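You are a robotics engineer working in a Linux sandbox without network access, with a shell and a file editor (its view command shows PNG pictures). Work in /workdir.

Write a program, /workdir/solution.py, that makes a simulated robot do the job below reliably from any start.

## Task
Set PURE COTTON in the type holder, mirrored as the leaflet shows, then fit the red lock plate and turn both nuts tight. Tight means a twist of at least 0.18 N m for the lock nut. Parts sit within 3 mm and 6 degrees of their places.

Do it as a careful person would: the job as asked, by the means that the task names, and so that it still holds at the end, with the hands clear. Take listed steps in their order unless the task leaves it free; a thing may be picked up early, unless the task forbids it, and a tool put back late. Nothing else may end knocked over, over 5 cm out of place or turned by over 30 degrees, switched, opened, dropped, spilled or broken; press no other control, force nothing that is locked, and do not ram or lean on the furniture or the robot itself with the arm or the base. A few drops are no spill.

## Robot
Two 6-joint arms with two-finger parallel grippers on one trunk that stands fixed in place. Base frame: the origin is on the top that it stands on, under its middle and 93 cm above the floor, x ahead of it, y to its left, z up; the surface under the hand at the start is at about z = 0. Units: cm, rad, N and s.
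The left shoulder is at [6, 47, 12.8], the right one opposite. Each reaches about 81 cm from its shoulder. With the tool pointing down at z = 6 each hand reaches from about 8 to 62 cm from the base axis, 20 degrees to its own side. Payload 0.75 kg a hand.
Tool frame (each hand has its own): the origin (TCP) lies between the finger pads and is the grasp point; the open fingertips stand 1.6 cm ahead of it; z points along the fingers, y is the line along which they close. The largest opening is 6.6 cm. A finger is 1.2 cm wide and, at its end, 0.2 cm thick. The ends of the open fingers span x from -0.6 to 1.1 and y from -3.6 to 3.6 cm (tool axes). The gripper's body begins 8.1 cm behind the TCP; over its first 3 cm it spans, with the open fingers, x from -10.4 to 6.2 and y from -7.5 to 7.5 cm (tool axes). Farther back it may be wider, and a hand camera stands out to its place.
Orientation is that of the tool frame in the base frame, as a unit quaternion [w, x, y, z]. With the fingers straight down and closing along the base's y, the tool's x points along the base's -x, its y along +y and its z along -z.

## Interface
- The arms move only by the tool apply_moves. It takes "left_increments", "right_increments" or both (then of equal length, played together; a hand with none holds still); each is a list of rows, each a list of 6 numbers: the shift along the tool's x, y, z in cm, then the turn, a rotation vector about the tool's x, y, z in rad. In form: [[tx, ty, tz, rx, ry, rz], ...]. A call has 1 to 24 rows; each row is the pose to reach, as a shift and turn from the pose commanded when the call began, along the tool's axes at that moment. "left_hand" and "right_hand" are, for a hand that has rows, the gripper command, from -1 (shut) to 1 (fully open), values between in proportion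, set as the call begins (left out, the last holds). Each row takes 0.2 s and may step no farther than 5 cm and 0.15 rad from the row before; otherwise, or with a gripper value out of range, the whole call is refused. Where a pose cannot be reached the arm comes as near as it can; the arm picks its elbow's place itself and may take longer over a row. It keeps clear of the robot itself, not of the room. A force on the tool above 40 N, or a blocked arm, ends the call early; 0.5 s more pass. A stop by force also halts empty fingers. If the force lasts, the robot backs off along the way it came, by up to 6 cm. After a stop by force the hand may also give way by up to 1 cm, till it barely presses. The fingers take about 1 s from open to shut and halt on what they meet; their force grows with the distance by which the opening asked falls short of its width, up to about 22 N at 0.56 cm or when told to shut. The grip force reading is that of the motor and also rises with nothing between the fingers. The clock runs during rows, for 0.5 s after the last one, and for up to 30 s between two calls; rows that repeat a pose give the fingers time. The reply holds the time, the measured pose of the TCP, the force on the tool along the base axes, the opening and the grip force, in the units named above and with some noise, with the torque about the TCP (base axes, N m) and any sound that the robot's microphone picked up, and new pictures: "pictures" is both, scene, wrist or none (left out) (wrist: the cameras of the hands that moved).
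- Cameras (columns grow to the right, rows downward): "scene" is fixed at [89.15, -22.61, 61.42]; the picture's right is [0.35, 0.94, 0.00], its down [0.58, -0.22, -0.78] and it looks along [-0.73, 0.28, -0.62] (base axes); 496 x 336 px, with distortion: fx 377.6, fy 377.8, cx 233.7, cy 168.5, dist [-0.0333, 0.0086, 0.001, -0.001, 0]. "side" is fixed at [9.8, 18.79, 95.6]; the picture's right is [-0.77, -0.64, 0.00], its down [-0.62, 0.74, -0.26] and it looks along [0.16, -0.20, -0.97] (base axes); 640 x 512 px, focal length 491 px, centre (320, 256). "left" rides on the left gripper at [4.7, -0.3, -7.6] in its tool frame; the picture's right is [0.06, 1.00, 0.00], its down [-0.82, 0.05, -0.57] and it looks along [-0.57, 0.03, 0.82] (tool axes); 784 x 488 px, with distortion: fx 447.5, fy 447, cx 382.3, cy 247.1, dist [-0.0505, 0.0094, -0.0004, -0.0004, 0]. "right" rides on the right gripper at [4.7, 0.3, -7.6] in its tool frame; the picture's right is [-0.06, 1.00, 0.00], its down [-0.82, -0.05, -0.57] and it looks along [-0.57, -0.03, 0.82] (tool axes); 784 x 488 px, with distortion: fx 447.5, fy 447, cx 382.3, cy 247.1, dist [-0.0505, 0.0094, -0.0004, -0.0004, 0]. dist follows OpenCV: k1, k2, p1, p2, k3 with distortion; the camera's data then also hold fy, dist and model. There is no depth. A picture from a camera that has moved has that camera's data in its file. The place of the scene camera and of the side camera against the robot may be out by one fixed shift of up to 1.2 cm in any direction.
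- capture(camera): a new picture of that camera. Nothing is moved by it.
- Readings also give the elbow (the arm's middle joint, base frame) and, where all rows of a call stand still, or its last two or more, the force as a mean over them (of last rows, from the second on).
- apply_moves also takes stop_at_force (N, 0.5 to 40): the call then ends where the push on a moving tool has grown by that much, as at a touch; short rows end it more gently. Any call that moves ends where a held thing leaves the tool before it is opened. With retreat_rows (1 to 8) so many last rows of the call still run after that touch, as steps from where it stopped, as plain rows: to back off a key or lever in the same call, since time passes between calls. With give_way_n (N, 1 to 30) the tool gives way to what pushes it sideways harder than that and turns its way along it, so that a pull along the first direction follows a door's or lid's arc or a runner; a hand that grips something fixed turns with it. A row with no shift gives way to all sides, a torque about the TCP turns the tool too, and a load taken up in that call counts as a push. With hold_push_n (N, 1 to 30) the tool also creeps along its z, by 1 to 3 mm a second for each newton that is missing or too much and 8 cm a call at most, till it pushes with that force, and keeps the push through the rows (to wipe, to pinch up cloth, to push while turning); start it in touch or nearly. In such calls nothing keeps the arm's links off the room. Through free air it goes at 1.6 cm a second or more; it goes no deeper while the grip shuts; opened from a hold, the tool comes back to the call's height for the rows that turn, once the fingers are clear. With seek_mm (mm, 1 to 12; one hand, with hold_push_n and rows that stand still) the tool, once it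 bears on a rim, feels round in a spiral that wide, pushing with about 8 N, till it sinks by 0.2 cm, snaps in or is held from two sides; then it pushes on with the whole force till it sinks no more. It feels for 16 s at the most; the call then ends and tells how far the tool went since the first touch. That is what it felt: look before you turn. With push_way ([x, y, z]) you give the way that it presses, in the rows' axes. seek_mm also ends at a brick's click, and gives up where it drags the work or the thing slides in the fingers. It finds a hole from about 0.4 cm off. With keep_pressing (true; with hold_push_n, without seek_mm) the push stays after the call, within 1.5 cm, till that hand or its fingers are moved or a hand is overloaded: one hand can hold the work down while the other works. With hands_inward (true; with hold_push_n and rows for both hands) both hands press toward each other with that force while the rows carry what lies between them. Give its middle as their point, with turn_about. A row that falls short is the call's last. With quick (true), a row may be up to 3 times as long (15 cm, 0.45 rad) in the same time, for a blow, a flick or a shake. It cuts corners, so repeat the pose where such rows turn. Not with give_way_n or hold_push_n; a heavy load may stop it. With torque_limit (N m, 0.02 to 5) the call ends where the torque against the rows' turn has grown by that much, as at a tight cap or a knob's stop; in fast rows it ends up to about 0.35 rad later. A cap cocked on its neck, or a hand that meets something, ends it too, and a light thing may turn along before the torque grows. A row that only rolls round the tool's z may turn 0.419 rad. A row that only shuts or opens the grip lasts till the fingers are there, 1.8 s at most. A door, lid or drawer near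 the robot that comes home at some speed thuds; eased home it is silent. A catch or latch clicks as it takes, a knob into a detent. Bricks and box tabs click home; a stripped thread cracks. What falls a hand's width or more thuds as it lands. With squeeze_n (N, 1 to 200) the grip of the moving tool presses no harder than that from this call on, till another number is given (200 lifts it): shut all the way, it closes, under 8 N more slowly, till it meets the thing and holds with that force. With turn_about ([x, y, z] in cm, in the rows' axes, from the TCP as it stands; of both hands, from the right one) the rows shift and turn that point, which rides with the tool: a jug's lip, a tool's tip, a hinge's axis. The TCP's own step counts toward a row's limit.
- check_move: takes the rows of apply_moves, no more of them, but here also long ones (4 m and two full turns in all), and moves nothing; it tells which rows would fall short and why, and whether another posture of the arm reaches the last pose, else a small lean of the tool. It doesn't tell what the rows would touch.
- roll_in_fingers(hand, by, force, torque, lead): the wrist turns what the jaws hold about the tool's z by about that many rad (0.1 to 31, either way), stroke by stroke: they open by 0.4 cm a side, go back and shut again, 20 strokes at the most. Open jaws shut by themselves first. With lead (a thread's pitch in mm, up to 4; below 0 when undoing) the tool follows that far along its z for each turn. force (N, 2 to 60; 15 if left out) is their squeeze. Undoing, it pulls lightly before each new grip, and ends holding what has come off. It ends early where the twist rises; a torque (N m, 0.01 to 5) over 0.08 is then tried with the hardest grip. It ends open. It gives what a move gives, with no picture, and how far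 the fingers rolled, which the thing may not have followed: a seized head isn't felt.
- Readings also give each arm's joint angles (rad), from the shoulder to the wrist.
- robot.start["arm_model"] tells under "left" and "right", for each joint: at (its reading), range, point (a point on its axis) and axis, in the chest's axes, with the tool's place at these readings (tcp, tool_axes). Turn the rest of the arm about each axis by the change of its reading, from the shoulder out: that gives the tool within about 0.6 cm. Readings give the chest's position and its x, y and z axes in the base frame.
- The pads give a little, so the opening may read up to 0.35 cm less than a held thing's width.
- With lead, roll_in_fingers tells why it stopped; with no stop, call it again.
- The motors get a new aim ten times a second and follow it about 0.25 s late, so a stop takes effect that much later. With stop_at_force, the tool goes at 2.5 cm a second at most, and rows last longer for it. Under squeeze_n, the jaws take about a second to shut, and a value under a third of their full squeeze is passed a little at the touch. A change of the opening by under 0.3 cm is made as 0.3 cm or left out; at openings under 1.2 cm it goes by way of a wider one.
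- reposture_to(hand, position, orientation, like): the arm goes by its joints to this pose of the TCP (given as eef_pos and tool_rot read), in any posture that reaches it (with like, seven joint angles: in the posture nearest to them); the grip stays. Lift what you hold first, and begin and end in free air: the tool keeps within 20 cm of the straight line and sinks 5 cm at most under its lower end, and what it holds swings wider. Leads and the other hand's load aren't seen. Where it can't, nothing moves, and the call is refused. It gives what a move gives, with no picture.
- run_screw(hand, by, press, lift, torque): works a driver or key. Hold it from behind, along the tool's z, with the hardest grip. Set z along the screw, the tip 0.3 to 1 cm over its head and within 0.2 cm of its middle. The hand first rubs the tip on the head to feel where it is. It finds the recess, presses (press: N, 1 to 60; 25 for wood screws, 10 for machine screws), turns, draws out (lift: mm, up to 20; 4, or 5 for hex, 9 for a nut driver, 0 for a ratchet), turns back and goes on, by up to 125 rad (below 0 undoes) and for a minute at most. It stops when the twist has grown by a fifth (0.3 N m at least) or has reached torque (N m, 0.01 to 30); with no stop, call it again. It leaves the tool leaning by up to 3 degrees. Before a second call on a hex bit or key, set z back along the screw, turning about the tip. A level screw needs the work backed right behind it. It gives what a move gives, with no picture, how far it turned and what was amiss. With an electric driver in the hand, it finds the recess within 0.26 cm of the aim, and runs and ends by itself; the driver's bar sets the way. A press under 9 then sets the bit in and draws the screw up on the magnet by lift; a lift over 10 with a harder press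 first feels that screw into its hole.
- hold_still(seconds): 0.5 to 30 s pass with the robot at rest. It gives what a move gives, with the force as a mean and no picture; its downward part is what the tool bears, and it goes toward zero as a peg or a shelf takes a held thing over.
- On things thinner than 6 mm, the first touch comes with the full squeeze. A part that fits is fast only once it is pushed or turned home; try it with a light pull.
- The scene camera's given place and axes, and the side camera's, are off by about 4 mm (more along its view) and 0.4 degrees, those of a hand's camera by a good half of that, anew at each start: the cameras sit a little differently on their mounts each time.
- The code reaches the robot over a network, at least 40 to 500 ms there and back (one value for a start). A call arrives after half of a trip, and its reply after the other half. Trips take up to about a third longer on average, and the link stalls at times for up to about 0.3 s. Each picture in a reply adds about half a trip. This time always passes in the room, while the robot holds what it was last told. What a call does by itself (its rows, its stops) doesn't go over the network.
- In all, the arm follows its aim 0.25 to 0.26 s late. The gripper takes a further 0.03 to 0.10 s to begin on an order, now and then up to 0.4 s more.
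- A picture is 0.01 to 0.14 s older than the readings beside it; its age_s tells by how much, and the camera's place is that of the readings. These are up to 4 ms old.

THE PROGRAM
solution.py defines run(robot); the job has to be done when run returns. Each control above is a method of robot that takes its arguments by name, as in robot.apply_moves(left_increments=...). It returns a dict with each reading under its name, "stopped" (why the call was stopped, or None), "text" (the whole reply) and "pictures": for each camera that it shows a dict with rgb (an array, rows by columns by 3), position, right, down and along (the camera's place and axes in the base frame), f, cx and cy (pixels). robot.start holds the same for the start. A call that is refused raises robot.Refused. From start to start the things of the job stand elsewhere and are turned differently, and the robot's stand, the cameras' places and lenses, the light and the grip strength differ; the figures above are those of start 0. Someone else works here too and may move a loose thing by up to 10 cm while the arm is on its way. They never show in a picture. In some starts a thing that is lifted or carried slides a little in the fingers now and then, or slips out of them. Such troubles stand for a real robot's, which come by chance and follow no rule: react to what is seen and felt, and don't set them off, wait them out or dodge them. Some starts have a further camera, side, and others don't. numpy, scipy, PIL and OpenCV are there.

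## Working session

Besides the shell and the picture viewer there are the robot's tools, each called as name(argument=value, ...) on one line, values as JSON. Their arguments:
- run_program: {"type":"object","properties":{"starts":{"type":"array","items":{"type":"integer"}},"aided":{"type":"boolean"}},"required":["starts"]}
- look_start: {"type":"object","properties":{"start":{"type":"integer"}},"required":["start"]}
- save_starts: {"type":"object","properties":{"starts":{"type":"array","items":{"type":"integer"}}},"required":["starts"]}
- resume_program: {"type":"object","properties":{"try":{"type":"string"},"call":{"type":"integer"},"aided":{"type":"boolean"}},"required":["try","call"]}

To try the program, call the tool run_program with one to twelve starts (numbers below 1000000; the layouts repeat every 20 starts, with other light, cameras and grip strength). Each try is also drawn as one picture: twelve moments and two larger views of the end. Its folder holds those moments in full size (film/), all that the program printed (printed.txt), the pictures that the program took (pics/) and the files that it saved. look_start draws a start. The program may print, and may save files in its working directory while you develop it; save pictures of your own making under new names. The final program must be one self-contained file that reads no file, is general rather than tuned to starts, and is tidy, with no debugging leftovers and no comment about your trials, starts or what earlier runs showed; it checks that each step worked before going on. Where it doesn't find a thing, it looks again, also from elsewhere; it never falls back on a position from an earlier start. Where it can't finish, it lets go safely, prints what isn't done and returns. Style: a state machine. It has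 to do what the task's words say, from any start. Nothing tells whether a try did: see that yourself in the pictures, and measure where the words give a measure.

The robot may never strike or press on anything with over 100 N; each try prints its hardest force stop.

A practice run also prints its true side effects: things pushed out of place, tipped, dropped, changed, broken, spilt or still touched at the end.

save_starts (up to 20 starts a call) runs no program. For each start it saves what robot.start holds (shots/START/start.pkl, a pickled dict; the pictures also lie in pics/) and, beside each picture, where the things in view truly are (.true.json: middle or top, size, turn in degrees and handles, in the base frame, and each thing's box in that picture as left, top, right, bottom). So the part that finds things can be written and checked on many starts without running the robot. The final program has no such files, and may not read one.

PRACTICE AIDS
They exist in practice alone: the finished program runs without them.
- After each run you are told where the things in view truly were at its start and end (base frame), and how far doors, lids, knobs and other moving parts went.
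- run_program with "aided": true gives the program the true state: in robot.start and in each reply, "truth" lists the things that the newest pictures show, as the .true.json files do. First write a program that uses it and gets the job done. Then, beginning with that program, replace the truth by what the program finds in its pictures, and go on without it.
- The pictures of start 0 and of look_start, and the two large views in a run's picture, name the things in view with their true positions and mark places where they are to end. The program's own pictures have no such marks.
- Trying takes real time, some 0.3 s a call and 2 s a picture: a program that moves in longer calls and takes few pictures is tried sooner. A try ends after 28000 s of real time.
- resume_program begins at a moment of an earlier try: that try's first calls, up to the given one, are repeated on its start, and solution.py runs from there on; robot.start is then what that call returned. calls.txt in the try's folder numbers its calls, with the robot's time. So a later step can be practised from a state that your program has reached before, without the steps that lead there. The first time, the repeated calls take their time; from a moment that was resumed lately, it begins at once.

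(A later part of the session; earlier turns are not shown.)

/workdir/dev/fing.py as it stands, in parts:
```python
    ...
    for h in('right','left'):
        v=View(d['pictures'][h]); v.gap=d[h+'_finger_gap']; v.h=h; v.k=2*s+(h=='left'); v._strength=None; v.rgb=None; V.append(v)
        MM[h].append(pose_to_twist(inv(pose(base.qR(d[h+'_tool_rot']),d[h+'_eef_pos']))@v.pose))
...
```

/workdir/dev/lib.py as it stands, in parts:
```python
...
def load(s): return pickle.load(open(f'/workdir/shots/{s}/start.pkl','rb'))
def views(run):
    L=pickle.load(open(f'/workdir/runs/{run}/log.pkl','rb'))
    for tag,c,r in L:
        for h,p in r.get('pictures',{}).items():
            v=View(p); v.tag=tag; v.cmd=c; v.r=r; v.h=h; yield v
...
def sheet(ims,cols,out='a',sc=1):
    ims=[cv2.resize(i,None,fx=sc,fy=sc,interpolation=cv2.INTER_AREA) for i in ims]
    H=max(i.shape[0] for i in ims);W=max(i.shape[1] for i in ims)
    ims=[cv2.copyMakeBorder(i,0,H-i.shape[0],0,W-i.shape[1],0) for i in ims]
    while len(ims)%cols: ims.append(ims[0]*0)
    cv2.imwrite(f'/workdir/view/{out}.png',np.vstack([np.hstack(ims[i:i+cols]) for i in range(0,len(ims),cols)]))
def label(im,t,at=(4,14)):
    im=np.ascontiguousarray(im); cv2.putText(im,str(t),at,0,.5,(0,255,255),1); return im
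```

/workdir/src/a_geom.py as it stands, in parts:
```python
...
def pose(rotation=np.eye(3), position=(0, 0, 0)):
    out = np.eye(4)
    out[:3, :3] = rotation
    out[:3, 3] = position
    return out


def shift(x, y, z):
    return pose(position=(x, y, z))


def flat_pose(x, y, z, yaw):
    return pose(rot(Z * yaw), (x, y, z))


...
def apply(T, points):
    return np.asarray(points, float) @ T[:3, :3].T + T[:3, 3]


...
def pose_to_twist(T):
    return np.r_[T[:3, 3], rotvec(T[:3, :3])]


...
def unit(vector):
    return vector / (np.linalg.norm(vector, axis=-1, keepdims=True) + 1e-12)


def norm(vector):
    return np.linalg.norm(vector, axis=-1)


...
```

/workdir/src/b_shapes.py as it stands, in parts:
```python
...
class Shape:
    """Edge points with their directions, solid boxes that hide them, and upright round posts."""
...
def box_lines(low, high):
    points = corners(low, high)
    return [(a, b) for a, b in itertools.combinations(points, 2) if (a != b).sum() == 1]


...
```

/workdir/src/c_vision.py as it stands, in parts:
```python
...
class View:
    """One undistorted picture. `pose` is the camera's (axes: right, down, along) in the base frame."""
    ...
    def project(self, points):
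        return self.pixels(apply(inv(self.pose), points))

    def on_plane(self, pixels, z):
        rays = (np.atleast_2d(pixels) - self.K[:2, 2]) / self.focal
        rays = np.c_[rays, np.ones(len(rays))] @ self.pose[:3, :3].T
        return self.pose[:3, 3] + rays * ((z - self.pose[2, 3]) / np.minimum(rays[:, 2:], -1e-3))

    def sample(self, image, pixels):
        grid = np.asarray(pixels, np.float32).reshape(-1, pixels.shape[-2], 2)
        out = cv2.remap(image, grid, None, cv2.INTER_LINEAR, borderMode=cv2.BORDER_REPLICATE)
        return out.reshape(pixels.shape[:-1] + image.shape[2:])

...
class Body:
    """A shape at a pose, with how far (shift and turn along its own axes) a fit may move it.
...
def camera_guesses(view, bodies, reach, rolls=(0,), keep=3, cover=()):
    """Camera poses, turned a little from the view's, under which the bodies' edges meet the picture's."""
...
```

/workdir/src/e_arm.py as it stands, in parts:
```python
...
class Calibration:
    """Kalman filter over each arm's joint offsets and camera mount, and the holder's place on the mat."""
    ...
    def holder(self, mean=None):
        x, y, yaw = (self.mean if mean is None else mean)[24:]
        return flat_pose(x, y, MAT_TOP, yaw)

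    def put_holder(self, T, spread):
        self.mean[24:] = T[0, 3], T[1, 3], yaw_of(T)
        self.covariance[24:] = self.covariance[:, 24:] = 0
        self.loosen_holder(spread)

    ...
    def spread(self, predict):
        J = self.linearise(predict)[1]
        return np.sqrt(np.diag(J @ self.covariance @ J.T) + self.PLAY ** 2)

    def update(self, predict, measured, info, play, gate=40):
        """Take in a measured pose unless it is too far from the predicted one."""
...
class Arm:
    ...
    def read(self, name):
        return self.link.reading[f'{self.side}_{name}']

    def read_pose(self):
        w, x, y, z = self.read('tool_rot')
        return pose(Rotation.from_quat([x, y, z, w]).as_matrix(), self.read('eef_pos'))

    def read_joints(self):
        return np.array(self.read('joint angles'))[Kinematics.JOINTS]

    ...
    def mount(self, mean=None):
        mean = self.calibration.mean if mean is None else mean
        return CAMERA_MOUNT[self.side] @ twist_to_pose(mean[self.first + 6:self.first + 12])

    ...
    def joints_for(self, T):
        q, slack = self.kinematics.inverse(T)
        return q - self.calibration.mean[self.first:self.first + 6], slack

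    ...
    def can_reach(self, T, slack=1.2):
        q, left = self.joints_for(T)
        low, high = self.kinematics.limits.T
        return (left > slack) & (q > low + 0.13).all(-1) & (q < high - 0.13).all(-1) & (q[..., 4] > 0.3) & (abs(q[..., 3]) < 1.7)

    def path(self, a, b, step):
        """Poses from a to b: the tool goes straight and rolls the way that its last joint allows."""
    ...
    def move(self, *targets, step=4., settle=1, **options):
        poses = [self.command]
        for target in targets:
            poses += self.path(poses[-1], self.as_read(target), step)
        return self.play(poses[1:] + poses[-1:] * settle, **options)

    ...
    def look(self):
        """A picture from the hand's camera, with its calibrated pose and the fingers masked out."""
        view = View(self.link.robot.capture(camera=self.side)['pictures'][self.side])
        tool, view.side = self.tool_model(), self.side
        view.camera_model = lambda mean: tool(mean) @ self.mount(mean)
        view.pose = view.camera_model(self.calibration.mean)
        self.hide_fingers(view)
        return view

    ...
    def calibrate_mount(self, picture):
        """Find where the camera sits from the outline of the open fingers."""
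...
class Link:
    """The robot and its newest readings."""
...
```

View /workdir/view/a.png

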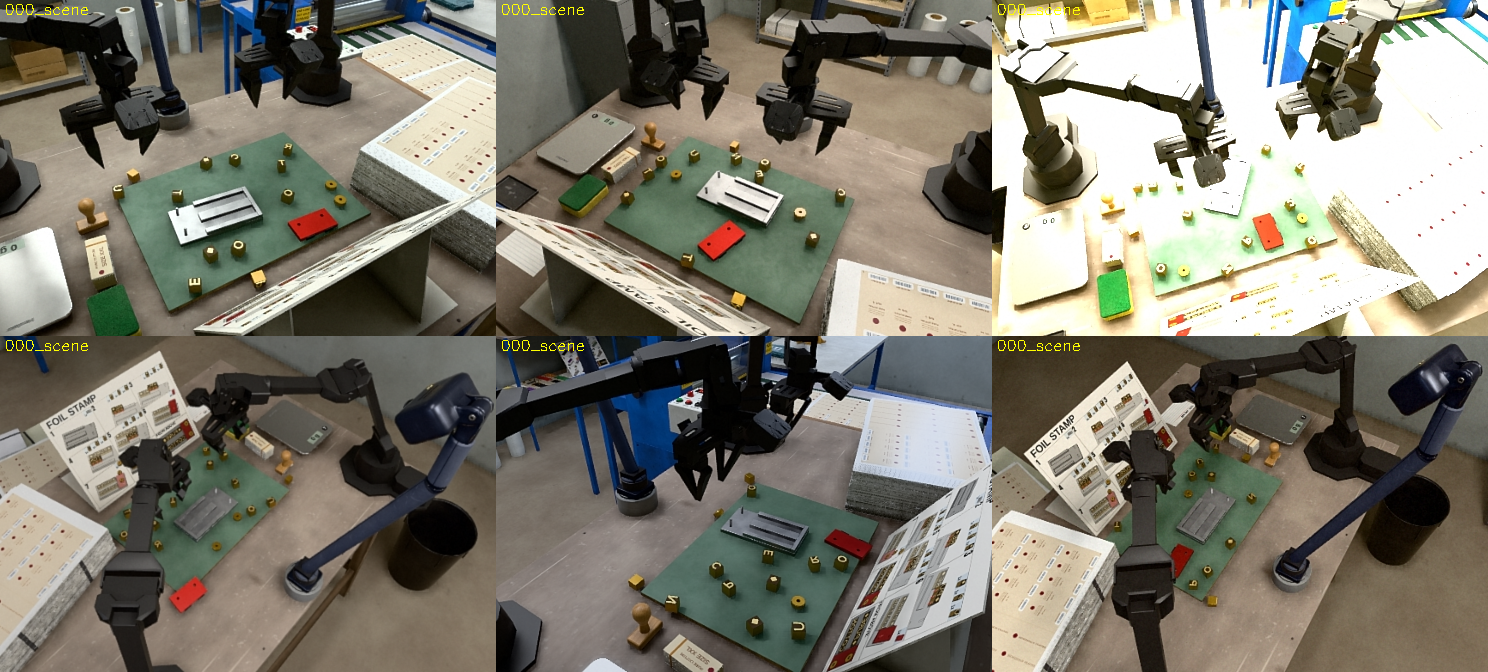

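View /workdir/view/b.png

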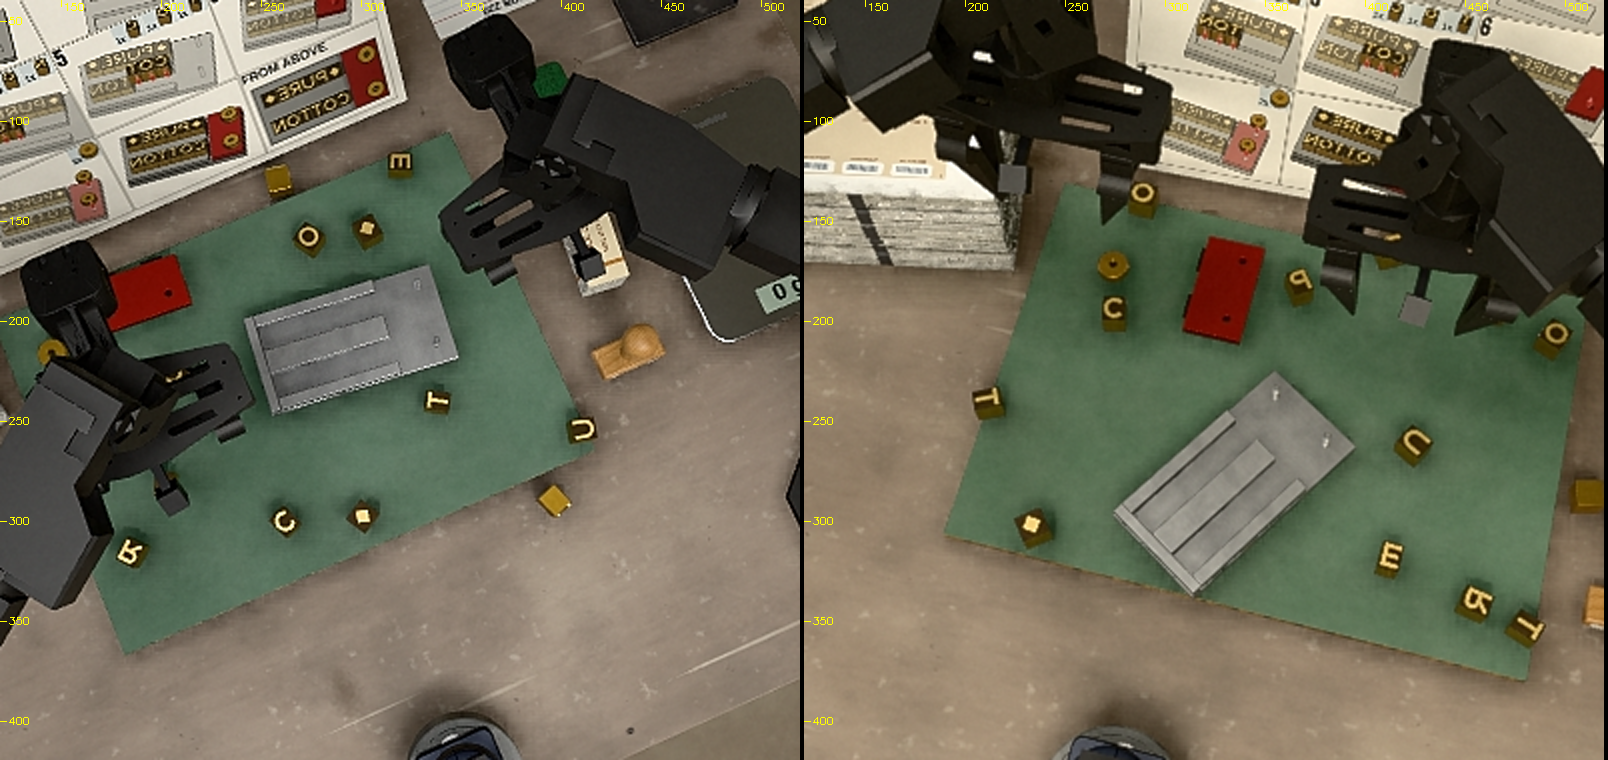

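```bash
cd /workdir; cat > dev/exp.py <<'EOF'
import sys; sys.path.insert(0,'/workdir/dev')
from lib import *
DOWN=np.diag([-1.,1,-1])
def toolR(yaw=0,pitch=0): return rot(Z*yaw*DEG)@DOWN@rot(Y*pitch*DEG)
class Rec:
    """logs every call"""
    def __init__(s,robot): s._r=robot; s.log=[]; s.start=robot.start; s.Refused=robot.Refused; s.tag=''; s.truth={}; s.note(robot.start)
    def note(s,r):
        if r.get('truth'): s.last_truth=r['truth']
    def __getattr__(s,n):
        f=getattr(s._r,n)
        def g(**k):
            r=f(**k); s.note(r); s.log.append((s.tag,n,k,{a:b for a,b in r.items() if a!='pictures'})); return r
        return g
class E:
    def __init__(s,robot,cal=None):
        s.robot=Rec(robot); s.link=Link(s.robot); s.cal=Calibration(); s.views=[]
        if cal: s.cal.mean,s.cal.covariance=pickle.load(open(cal,'rb'))
        s.arms={h:Arm(h,s.link,s.cal) for h in('left','right')}
        s.things=robot.start.get('truth')
        if not cal:
            for h,a in s.arms.items(): print('mount',h,a.calibrate_mount(robot.start['pictures'][h]))
            t=s.find('holder')[0]; s.cal.put_holder(flat_pose(*t['centre'][:2],0,t['yaw']*DEG),1.)
    def find(s,n): return [t for t in s.things if n in t['name']]
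    def look(s,a,tag=''):
        v=a.look(); v.tag=tag; v.gap=a.gap; v.mount=a.mount(); v.tool=a.tool; v.q=a.read_joints(); v.cmd=a.command; v.readp=a.read_pose()
        s.views.append({k:x for k,x in v.__dict__.items() if k not in('tone','camera_model','_strength')}); s.views[-1]['truth']=s.robot.last_truth
        return v
    def see_holder(s,a,tag='cal',cover=(),v=None):
        v=v or s.look(a,tag); cal=s.cal
        predict=lambda m: inv(cal.holder(m))@v.camera_model(m)
        sp=cal.spread(predict); b=Body(HOLDER,cal.holder()); d=norm(v.pose[:3,3]-b.pose[:3,3])
        reach=int(np.clip(2.5*v.focal[0]*np.hypot(sp[:2].max()/d,sp[3:5].max()),9,66)); n=int(2.5*sp[5]/(1.5*DEG))
        best=(0,None,None)
        for g in camera_guesses(v,[b],reach,np.arange(-n,n+1)*1.5*DEG,4,cover):
            c,info=fit(v,[b],sp*2,(10,7,5,3,2,2) if reach>25 else (5,3,2,2),g,cover)
            if b.score>best[0]: best=(b.score,c,info)
        ok=best[0]>.6 and cal.update(predict,inv(b.pose)@best[1],best[2],cal.PLAY)
        print(tag,a.side,'reach',reach,n,'score %.2f'%best[0],ok,'miss',pose_to_twist(inv(v.pose)@best[1])*[1,1,1,57,57,57],'holder',cal.mean[24:]*[1,1,57.3])
        s.views[-1]['fitted']=best[1]; s.views[-1]['holder']=b.pose
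        return best
    def aim(s,a,p,R,dist,row=110):
        ray=a.mount()[:3,:3]@unit(np.array([0,(row-247)/447,1]))
        return pose(R,np.array(p)-R@(a.mount()[:3,3]+ray*dist))
    def park(s,a): a.move(pose(toolR(0),[24,30 if a.side=='left' else -30,20]))
    def calibrate(s,a):
        H=s.cal.holder()[:3,3]; base=np.degrees(np.arctan2(*(H-a.kinematics.shoulder)[1::-1]))
        for yaw,pitch,roll,d in((0,10,0,24),(-70,0,12,20),(-140,15,0,22),(-30,25,-15,19),(70,0,-12,19),(140,15,0,22)):
            R=toolR(base+yaw,pitch)@rot(X*roll*DEG); T=s.aim(a,H+Z,R,d)
            if not a.can_reach(T): print('skip',yaw); continue
            a.move(T); s.see_holder(a)
    def save(s):
        pickle.dump(s.views,open('views.pkl','wb')); pickle.dump(s.robot.log,open('calls.pkl','wb')); pickle.dump((s.cal.mean,s.cal.covariance),open('cal.pkl','wb'))
def loadviews(run):
    out=[]
    for d in pickle.load(open(f'/workdir/runs/{run}/views.pkl','rb')):
        v=View.__new__(View); v.__dict__.update(d); v.tone=np.sqrt(v.rgb.astype(np.float32)+12); v._strength=None; out.append(v)
    return out
EOF
cat > solution.py <<'EOF'
import sys; sys.path.insert(0,'/workdir/dev')
from exp import *
def run(robot):
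    e=E(robot); L,R=e.arms['left'],e.arms['right']
    try:
        for a,o in((R,L),(L,R)):
            e.park(o); e.calibrate(a)
        print(e.cal.mean[:12]*100,e.cal.mean[12:24]*100)
        for a,o in((L,R),(R,L)):
            e.park(o)
            for t in e.things:
                p=np.array(t['centre'])
                if 'holder' in t['name'] or (p[1]>-3)!=(a is L): continue
                p[2]=t['foot_top_z'][1]
                n=0
                base=np.degrees(np.arctan2(*(p-a.kinematics.shoulder)[1::-1]))
                for yaw,pitch,d in [(0,-18,14),(0,-25,14),(0,-32,14),(180,18,14),(90,0,14),(-90,0,14),(45,-20,14),(-45,-20,14)]:
                    T=e.aim(a,p,toolR(base+yaw,pitch),d+(3 if 'plate' in t['name'] else 0),150)
                    if not a.can_reach(T) or (T[0,3]>47 and pitch>=0): continue
                    a.move(shift(0,0,4)@a.tool,shift(0,0,4)@T,T); e.look(a,t['name']); n+=1
                    if n==(2 if 'type' in t['name'] and not t['tilt'] else 5): break
            a.move(shift(0,0,6)@a.tool)
        # picture the right gripper from the left camera
        R.move(pose(toolR(0),[32,-12,12]))
        for yaw in (0,90):
            R.move(pose(toolR(yaw),[32,-12,12]),opening=3.3,settle=3)
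            L.move(pose(rot(Z*-90*DEG)@toolR(0,-55),[32,14,20])); v=e.look(L,'gripper'); e.views[-1]['other']=R.tool
    finally: e.save()
EOF
python3 - <<'EOF'
import sys; sys.path.insert(0,'/workdir/dev')
from exp import *
s=load(13); l=Link.__new__(Link); l.reading=s; a=Arm('left',l,Calibration())
for p in (-18,18): print(p,toolR(0,p)[:,2],(toolR(0,p)@a.mount()[:3,:3])[:,2])
T=pose(rot(Z*-90*DEG)@toolR(0,-55),[32,14,20]); print(T,a.can_reach(T),a.joints_for(T),(T@a.mount())[:3,2])
EOF
```

```text
-18 [ 0.31  0.   -0.95] [ 0.8   0.03 -0.6 ]
18 [-0.31  0.   -0.95] [ 0.29  0.03 -0.96]
[[-0.    1.    0.   32.  ]
 [ 0.57  0.   -0.82 14.  ]
 [-0.82  0.   -0.57 20.  ]
 [ 0.    0.    0.    1.  ]] True (array([ 0.57, -0.09,  2.06,  1.1 ,  0.89, -1.62]), np.float64(24.523925109849337)) [ 0.03 -1.    0.  ]
```

```bash
cd /workdir; python3 - <<'EOF'
s=open('solution.py').read()
s=s.replace("[(0,-18,14),(0,-25,14),(0,-32,14),(180,18,14),(90,0,14),(-90,0,14),(45,-20,14),(-45,-20,14)]","[(0,20,14),(140,20,14),(-140,20,14),(90,0,14),(-90,0,14),(0,0,14),(0,-15,14),(0,-28,14)]")
s=s.replace("(T[0,3]>47 and pitch>=0)","(T[0,3]>47 and T[0,2]<0.1)")
s=s.replace("toolR(0,-55),[32,14,20]","toolR(0,-45),[32,14,20]")
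open('solution.py','w').write(s)
EOF
```

```text
(no output)
```

run_program(starts=[13], aided=true)

```text
start 13: the program ran to its end; ended at 328 s after 152 calls; force stops 0; side effects: none; picture: runs/005_start13/film.png
truly, at the start (base frame, cm): type holder middle [25.7, -2.6, 2.7], turned -32.0 degrees; diamond type middle [17.9, 11.5, 2.3], turned 39.0 degrees; letter e type middle [22.3, -15.6, 2.3], turned 88.0 degrees; letter r type middle [20.5, -22.5, 2.3], turned -12.0 degrees; letter u type middle [31.9, -15.6, 2.3], turned 150.0 degrees; letter p type middle [43.4, -3.7, 2.3], turned -55.0 degrees; diamond type middle [31.5, -29.9, 1.1], turned 13.0 degrees; letter n type middle [48.6, -10.4, 2.3], turned -151.0 degrees; letter o type middle [48.3, 11.1, 2.3], turned -2.0 degrees; letter t type middle [19.6, -26.5, 2.3], turned 159.0 degrees; letter t type middle [27.0, 18.1, 2.3], turned -154.0 degrees; letter o type middle [43.9, -24.9, 2.3], turned -114.0 degrees; letter c type middle [37.2, 10.5, 2.3], turned 103.0 degrees; lock plate middle [42.0, 2.5, 1.6], turned -90.0 degrees; lock nut middle [45.6, -20.0, 1.8], turned 175.0 degrees; lock nut middle [41.6, 11.9, 1.8], turned 146.0 degrees
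truly, at the end (base frame, cm): type holder middle [25.7, -2.6, 2.7], turned -32.0 degrees; diamond type middle [17.9, 11.5, 2.3], turned 39.0 degrees; letter e type middle [22.3, -15.6, 2.3], turned 88.0 degrees; letter r type middle [20.5, -22.5, 2.3], turned -12.0 degrees; letter u type middle [31.9, -15.6, 2.3], turned 150.0 degrees; letter p type middle [43.4, -3.7, 2.3], turned -55.0 degrees; diamond type middle [31.5, -29.9, 1.1], turned 13.0 degrees; letter n type middle [48.6, -10.4, 2.3], turned -151.0 degrees; letter o type middle [48.3, 11.1, 2.3], turned -2.0 degrees; letter t type middle [19.6, -26.5, 2.3], turned 159.0 degrees; letter t type middle [27.0, 18.1, 2.3], turned -154.0 degrees; letter o type middle [43.9, -24.9, 2.3], turned -114.0 degrees; letter c type middle [37.2, 10.5, 2.3], turned 103.0 degrees; lock plate middle [42.0, 2.5, 1.6], turned -90.0 degrees; lock nut middle [45.6, -20.0, 1.8], turned 175.0 degrees; lock nut middle [41.6, 11.9, 1.8], turned 146.0 degrees
mount left True
mount right True
cal right reach 66 9 score 0.90 True miss [-0.2  -0.03 -0.23 -0.4   2.41 -0.98] holder [ 25.53  -2.38 -33.21]
cal right reach 18 0 score 0.85 True miss [ 0.01  0.05  0.05 -0.02  0.12 -0.23] holder [ 25.51  -2.39 -32.99]
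cal right reach 25 0 score 0.90 True miss [ 0.08  0.05 -0.06 -0.25 -0.03 -0.07] holder [ 25.5   -2.34 -33.11]
cal right reach 18 0 score 0.85 True miss [-0.05 -0.01 -0.07 -0.25  0.12  0.27] holder [ 25.47  -2.35 -32.86]
cal right reach 12 0 score 0.85 True miss [-0.11 -0.07 -0.01  0.19  0.26  0.1 ] holder [ 25.44  -2.37 -32.86]
cal right reach 13 0 score 0.87 True miss [-0.03  0.04  0.02 -0.04  0.49  0.07] holder [ 25.44  -2.4  -32.66]
skip 0
skip -70
cal left reach 66 4 score 0.88 True miss [-0.72  0.4  -0.08 -1.3   0.52  0.46] holder [ 25.53  -2.51 -32.47]
skip -30
skip 70
cal left reach 18 1 score 0.87 True miss [-0.19  0.03  0.01  0.28  0.35 -0.07] holder [ 25.48  -2.49 -32.4 ]
[-0.9  -1.25  0.72  2.51  1.74 -1.35 12.16 -4.92 -8.18  0.11  0.18 -0.32] [ -0.31  -0.58   0.14   2.57  -0.09  -2.91 -22.93   1.58 -16.54  -0.1   -0.04   0.13]
```

```bash
cd /workdir; cat > dev/t6.py <<'EOF'
from exp import *
V=loadviews('005_start13')
print([(i,v.tag,v.side) for i,v in enumerate(V)])
sheet([label(v.rgb[:,:,::-1],f'{i} {v.tag}') for i,v in enumerate(V) if v.tag!='cal'][:30],5,'a',0.45)
sheet([v.rgb[:,:,::-1] for v in V if v.tag=='gripper'],2,'b',1)
EOF
cd dev; python3 t6.py
```

```text
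[(0, 'cal', 'right'), (1, 'cal', 'right'), (2, 'cal', 'right'), (3, 'cal', 'right'), (4, 'cal', 'right'), (5, 'cal', 'right'), (6, 'cal', 'left'), (7, 'cal', 'left'), (8, 'diamond type', 'left'), (9, 'diamond type', 'left'), (10, 'letter o type', 'left'), (11, 'letter o type', 'left'), (12, 'letter t type', 'left'), (13, 'letter t type', 'left'), (14, 'letter c type', 'left'), (15, 'letter c type', 'left'), (16, 'lock plate', 'left'), (17, 'lock plate', 'left'), (18, 'lock plate', 'left'), (19, 'lock plate', 'left'), (20, 'lock plate', 'left'), (21, 'lock nut', 'left'), (22, 'lock nut', 'left'), (23, 'lock nut', 'left'), (24, 'lock nut', 'left'), (25, 'lock nut', 'left'), (26, 'letter e type', 'right'), (27, 'letter e type', 'right'), (28, 'letter r type', 'right'), (29, 'letter r type', 'right'), (30, 'letter u type', 'right'), (31, 'letter u type', 'right'), (32, 'letter p type', 'right'), (33, 'letter p type', 'right'), (34, 'diamond type', 'right'), (35, 'diamond type', 'right'), (36, 'diamond type', 'right'), (37, 'diamond type', 'right'), (38, 'diamond type', 'right'), (39, 'letter n type', 'right'), (40, 'letter n type', 'right'), (41, 'letter t type', 'right'), (42, 'letter t type', 'right'), (43, 'letter o type', 'right'), (44, 'letter o type', 'right'), (45, 'lock nut', 'right'), (46, 'lock nut', 'right'), (47, 'lock nut', 'right'), (48, 'lock nut', 'right'), (49, 'lock nut', 'right'), (50, 'gripper', 'left'), (51, 'gripper', 'left')]
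```

View /workdir/view/a.png

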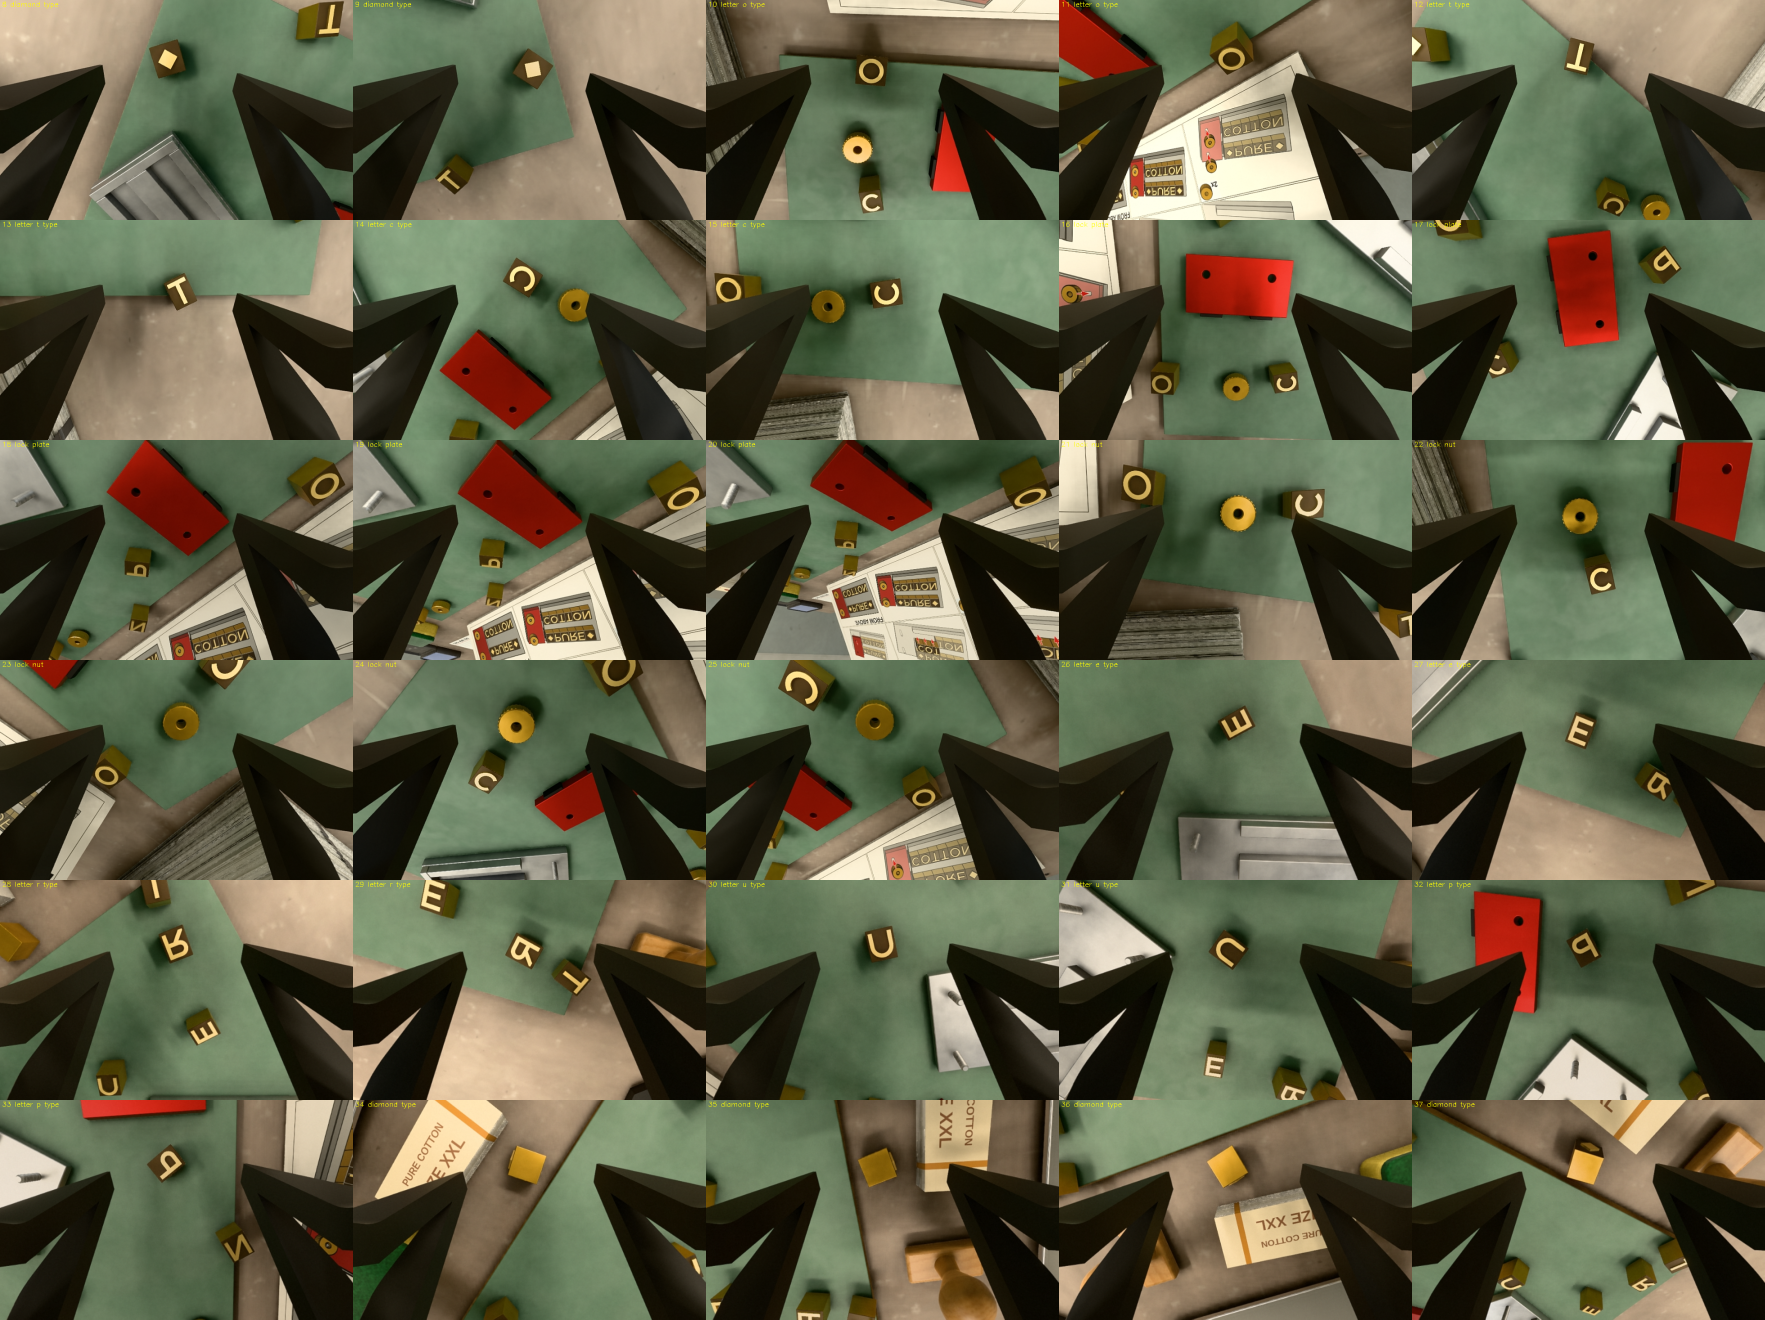

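View /workdir/view/b.png

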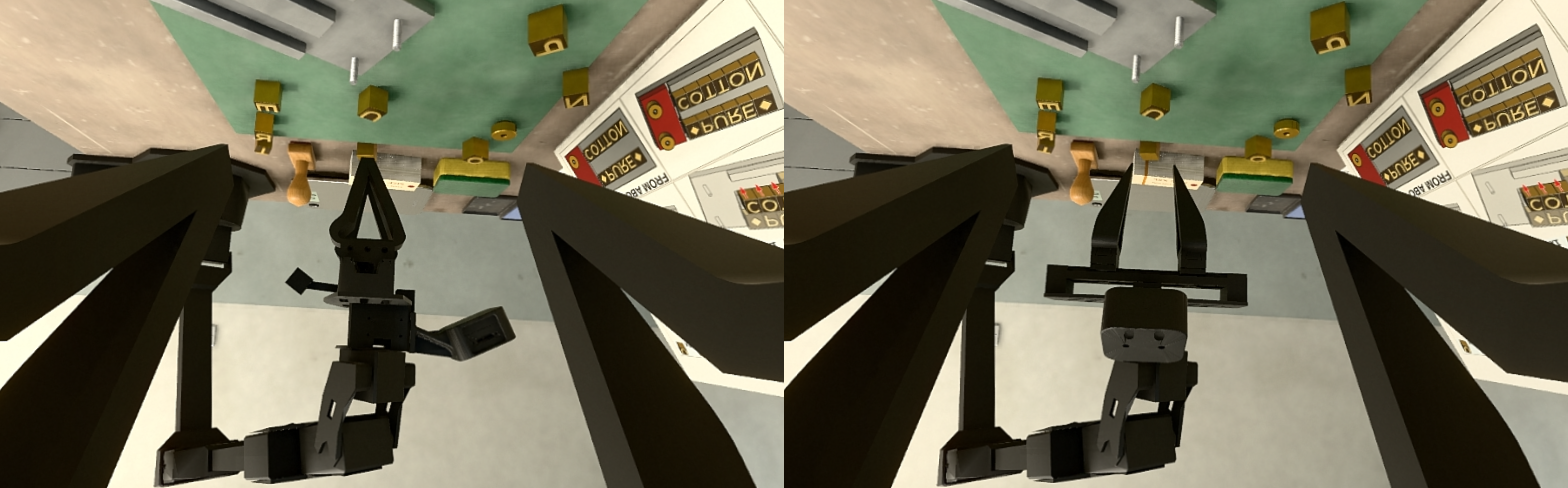

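```bash
cd /workdir/dev; cat > t7.py <<'EOF'
from exp import *
V=loadviews('005_start13')
def rect(v,T,xs,ys,axes=(0,1)):
    g=np.zeros((len(ys),len(xs),3)); g[...,axes[0]]=xs[None]; g[...,axes[1]]=ys[:,None]
    return v.sample(v.rgb,v.project(apply(T,g)))
ims=[]
for v,ax in((V[50],(0,2)),(V[51],(1,2))):
    xs=np.arange(-13,13,1/32); ys=np.arange(-22,3,1/32)
    im=np.ascontiguousarray(rect(v,v.other,xs,ys,ax)[:,:,::-1]); im=np.clip(im.astype(float)**.7*5,0,255).astype(np.uint8)
    for x in range(-12,13,2): cv2.line(im,((x+13)*32,0),((x+13)*32,800),(0,160,160),1); label(im,x,((x+13)*32,14))
    for y in range(-22,3,2): cv2.line(im,(0,(y+22)*32),(840,(y+22)*32),(0,160,160),1); label(im,y,(0,(y+22)*32))
    ims.append(im)
sheet(ims,2,'a')
th=[t for t in load(13)['truth']] if 'truth' in load(13) else None
import json
th=json.load(open('/workdir/shots/13/pics/000_scene.true.json'))['things']
ims=[]
for v in V:
    if 'type' in v.tag:
        c=v.on_plane(np.array([382,150.]),3.4)[0]
        t=min([t for t in th if t['name']==v.tag],key=lambda t:norm(np.array(t['centre'])-c))
        if t['tilt']: continue
        T=flat_pose(*t['centre'][:2],3.42,t['yaw']*DEG)
        ims.append(label(rect(v,T,np.arange(-1.7,1.7,1/70),np.arange(1.7,-1.7,-1/70))[:,:,::-1],v.tag))
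sheet(ims,6,'b')
EOF
python3 t7.py
```

```text
(no output)
```

View /workdir/view/a.png

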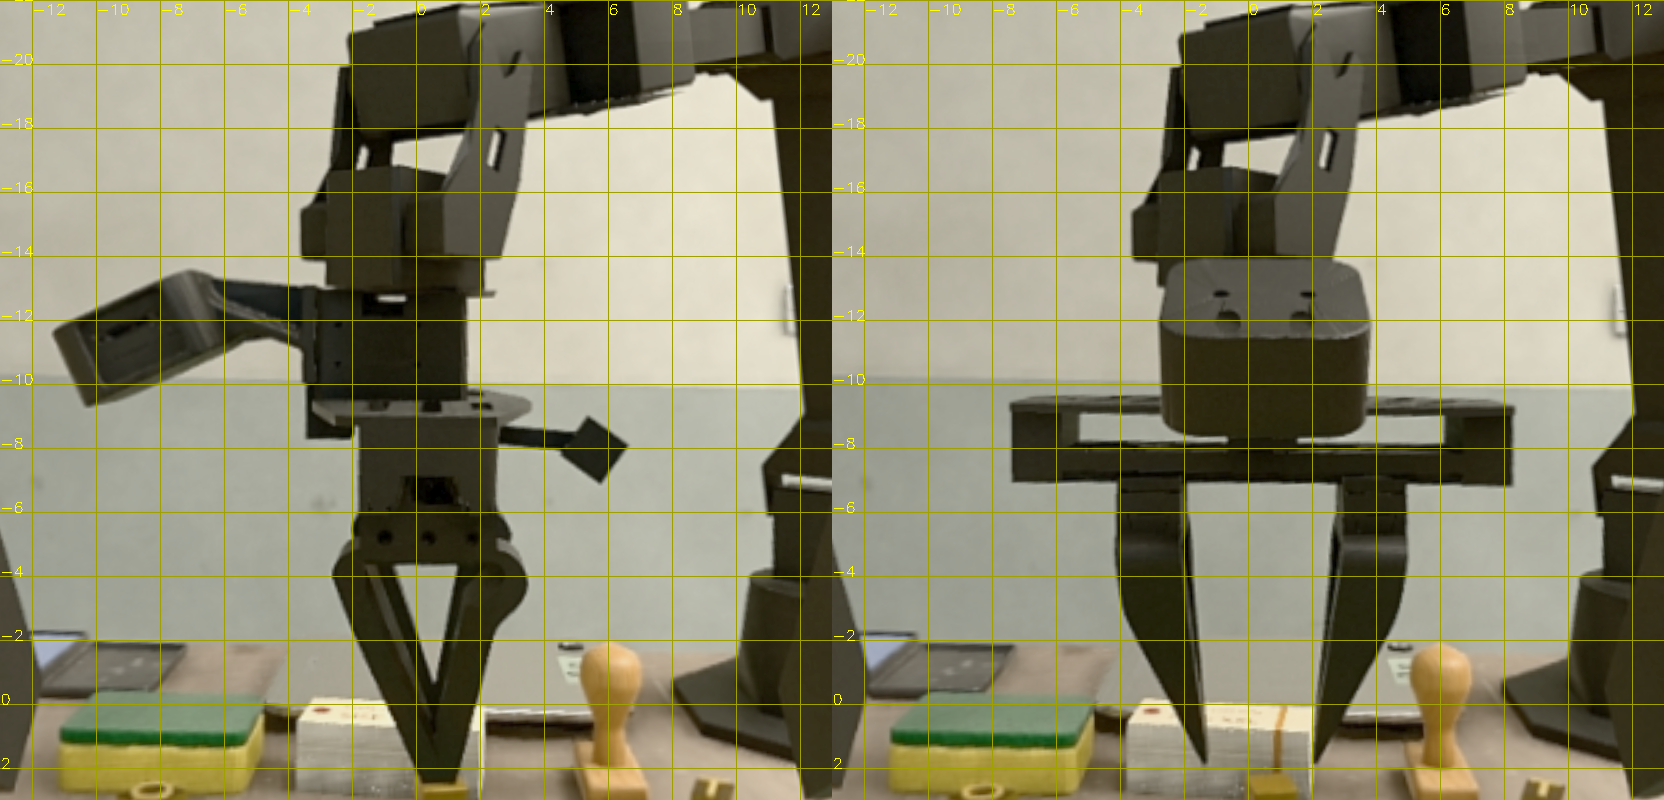

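View /workdir/view/b.png

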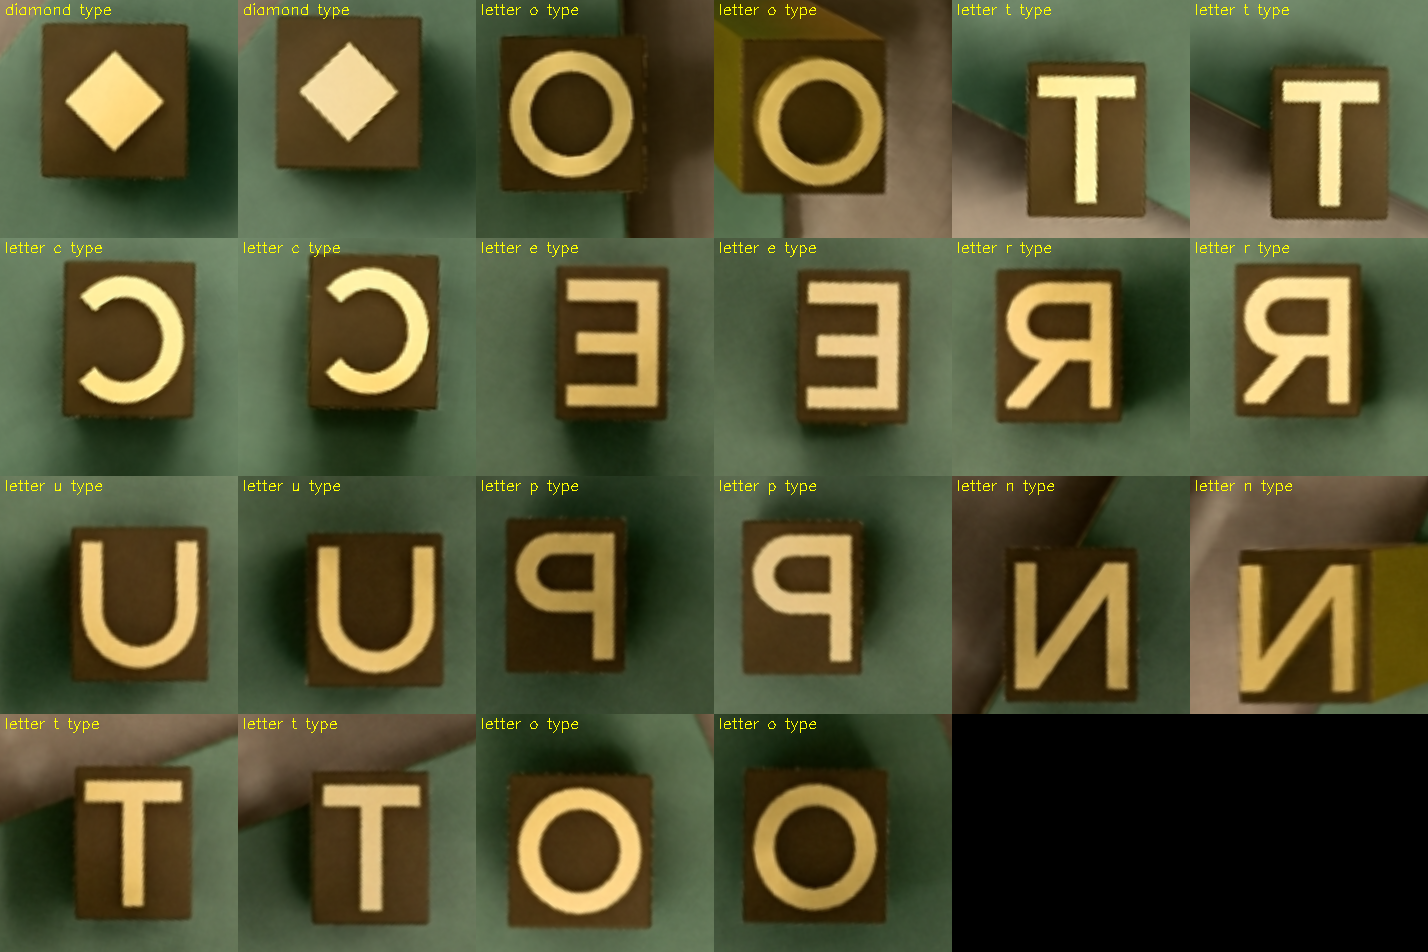

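```bash
cd /workdir/dev; cat >> exp.py <<'EOF'
def rect(v,T,xs,ys,axes=(0,1)):
    g=np.zeros((len(ys),len(xs),3)); g[...,axes[0]]=xs[None]; g[...,axes[1]]=ys[:,None]
    return v.sample(v.rgb,v.project(apply(T,g)))
def truth(s):
    import json
    return json.load(open(f'/workdir/shots/{s%20}/pics/000_scene.true.json'))['things']
def crop(v,c,r,sc): 
    c=np.round(c).astype(int); im=cv2.copyMakeBorder(v.rgb[:,:,::-1],r,r,r,r,0)[c[1]:c[1]+2*r,c[0]:c[0]+2*r]
    return cv2.resize(im,None,fx=sc,fy=sc,interpolation=cv2.INTER_CUBIC)
EOF
cat > t8.py <<'EOF'
from exp import *
V=loadviews('005_start13'); th=truth(13)
t=[t for t in th if 'plate' in t['name']][0]
ims=[]
for v in V[16:20]:
    b=Body(Shape(box_lines((-2.5,-4.5,0),(2.5,4.5,.9)),[((-2.5,-4.5,0),(2.5,4.5,.9))]),flat_pose(*t['centre'][:2],1.12,t['yaw']*DEG),np.array([.5,.5,.2,.005,.005,.05]))
    fit(v,[b],None,(14,8,4,2)); print(b.score,b.pose[:3,3])
    im=np.ascontiguousarray(rect(v,b.pose@shift(0,0,.9),np.arange(-3.5,3.5,1/60),np.arange(5.5,-5.5,-1/60))[:,:,::-1]); im=np.clip(im.astype(float)**.7*5.3,0,255).astype(np.uint8)
    for x in range(-3,4): cv2.line(im,(int((x+3.5)*60),0),(int((x+3.5)*60),800),(0,160,160),1); label(im,x,(int((x+3.5)*60),14))
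    for y in range(-5,6): cv2.line(im,(0,int((5.5-y)*60)),(840,int((5.5-y)*60)),(0,160,160),1); label(im,y,(0,int((5.5-y)*60)))
    ims.append(im)
sheet(ims,4,'a')
ims=[crop(v,(390,150),60,3) for v in V if 'nut' in v.tag]
ims+=[crop(V[20],(320,110),60,3),crop(V[20],(430,70),60,3),crop(V[19],(430,70),60,3),crop(V[50],(503,130),30,6),crop(V[20],(60,110),60,3)]
sheet(ims,5,'b')
EOF
python3 t8.py
```

```text
0.7393918604780751 [41.72  2.51  1.1 ]
0.8034984306432452 [41.77  2.47  1.02]
0.7144413669365836 [41.74  2.34  1.07]
0.7432101217386831 [41.79  2.27  1.04]
```

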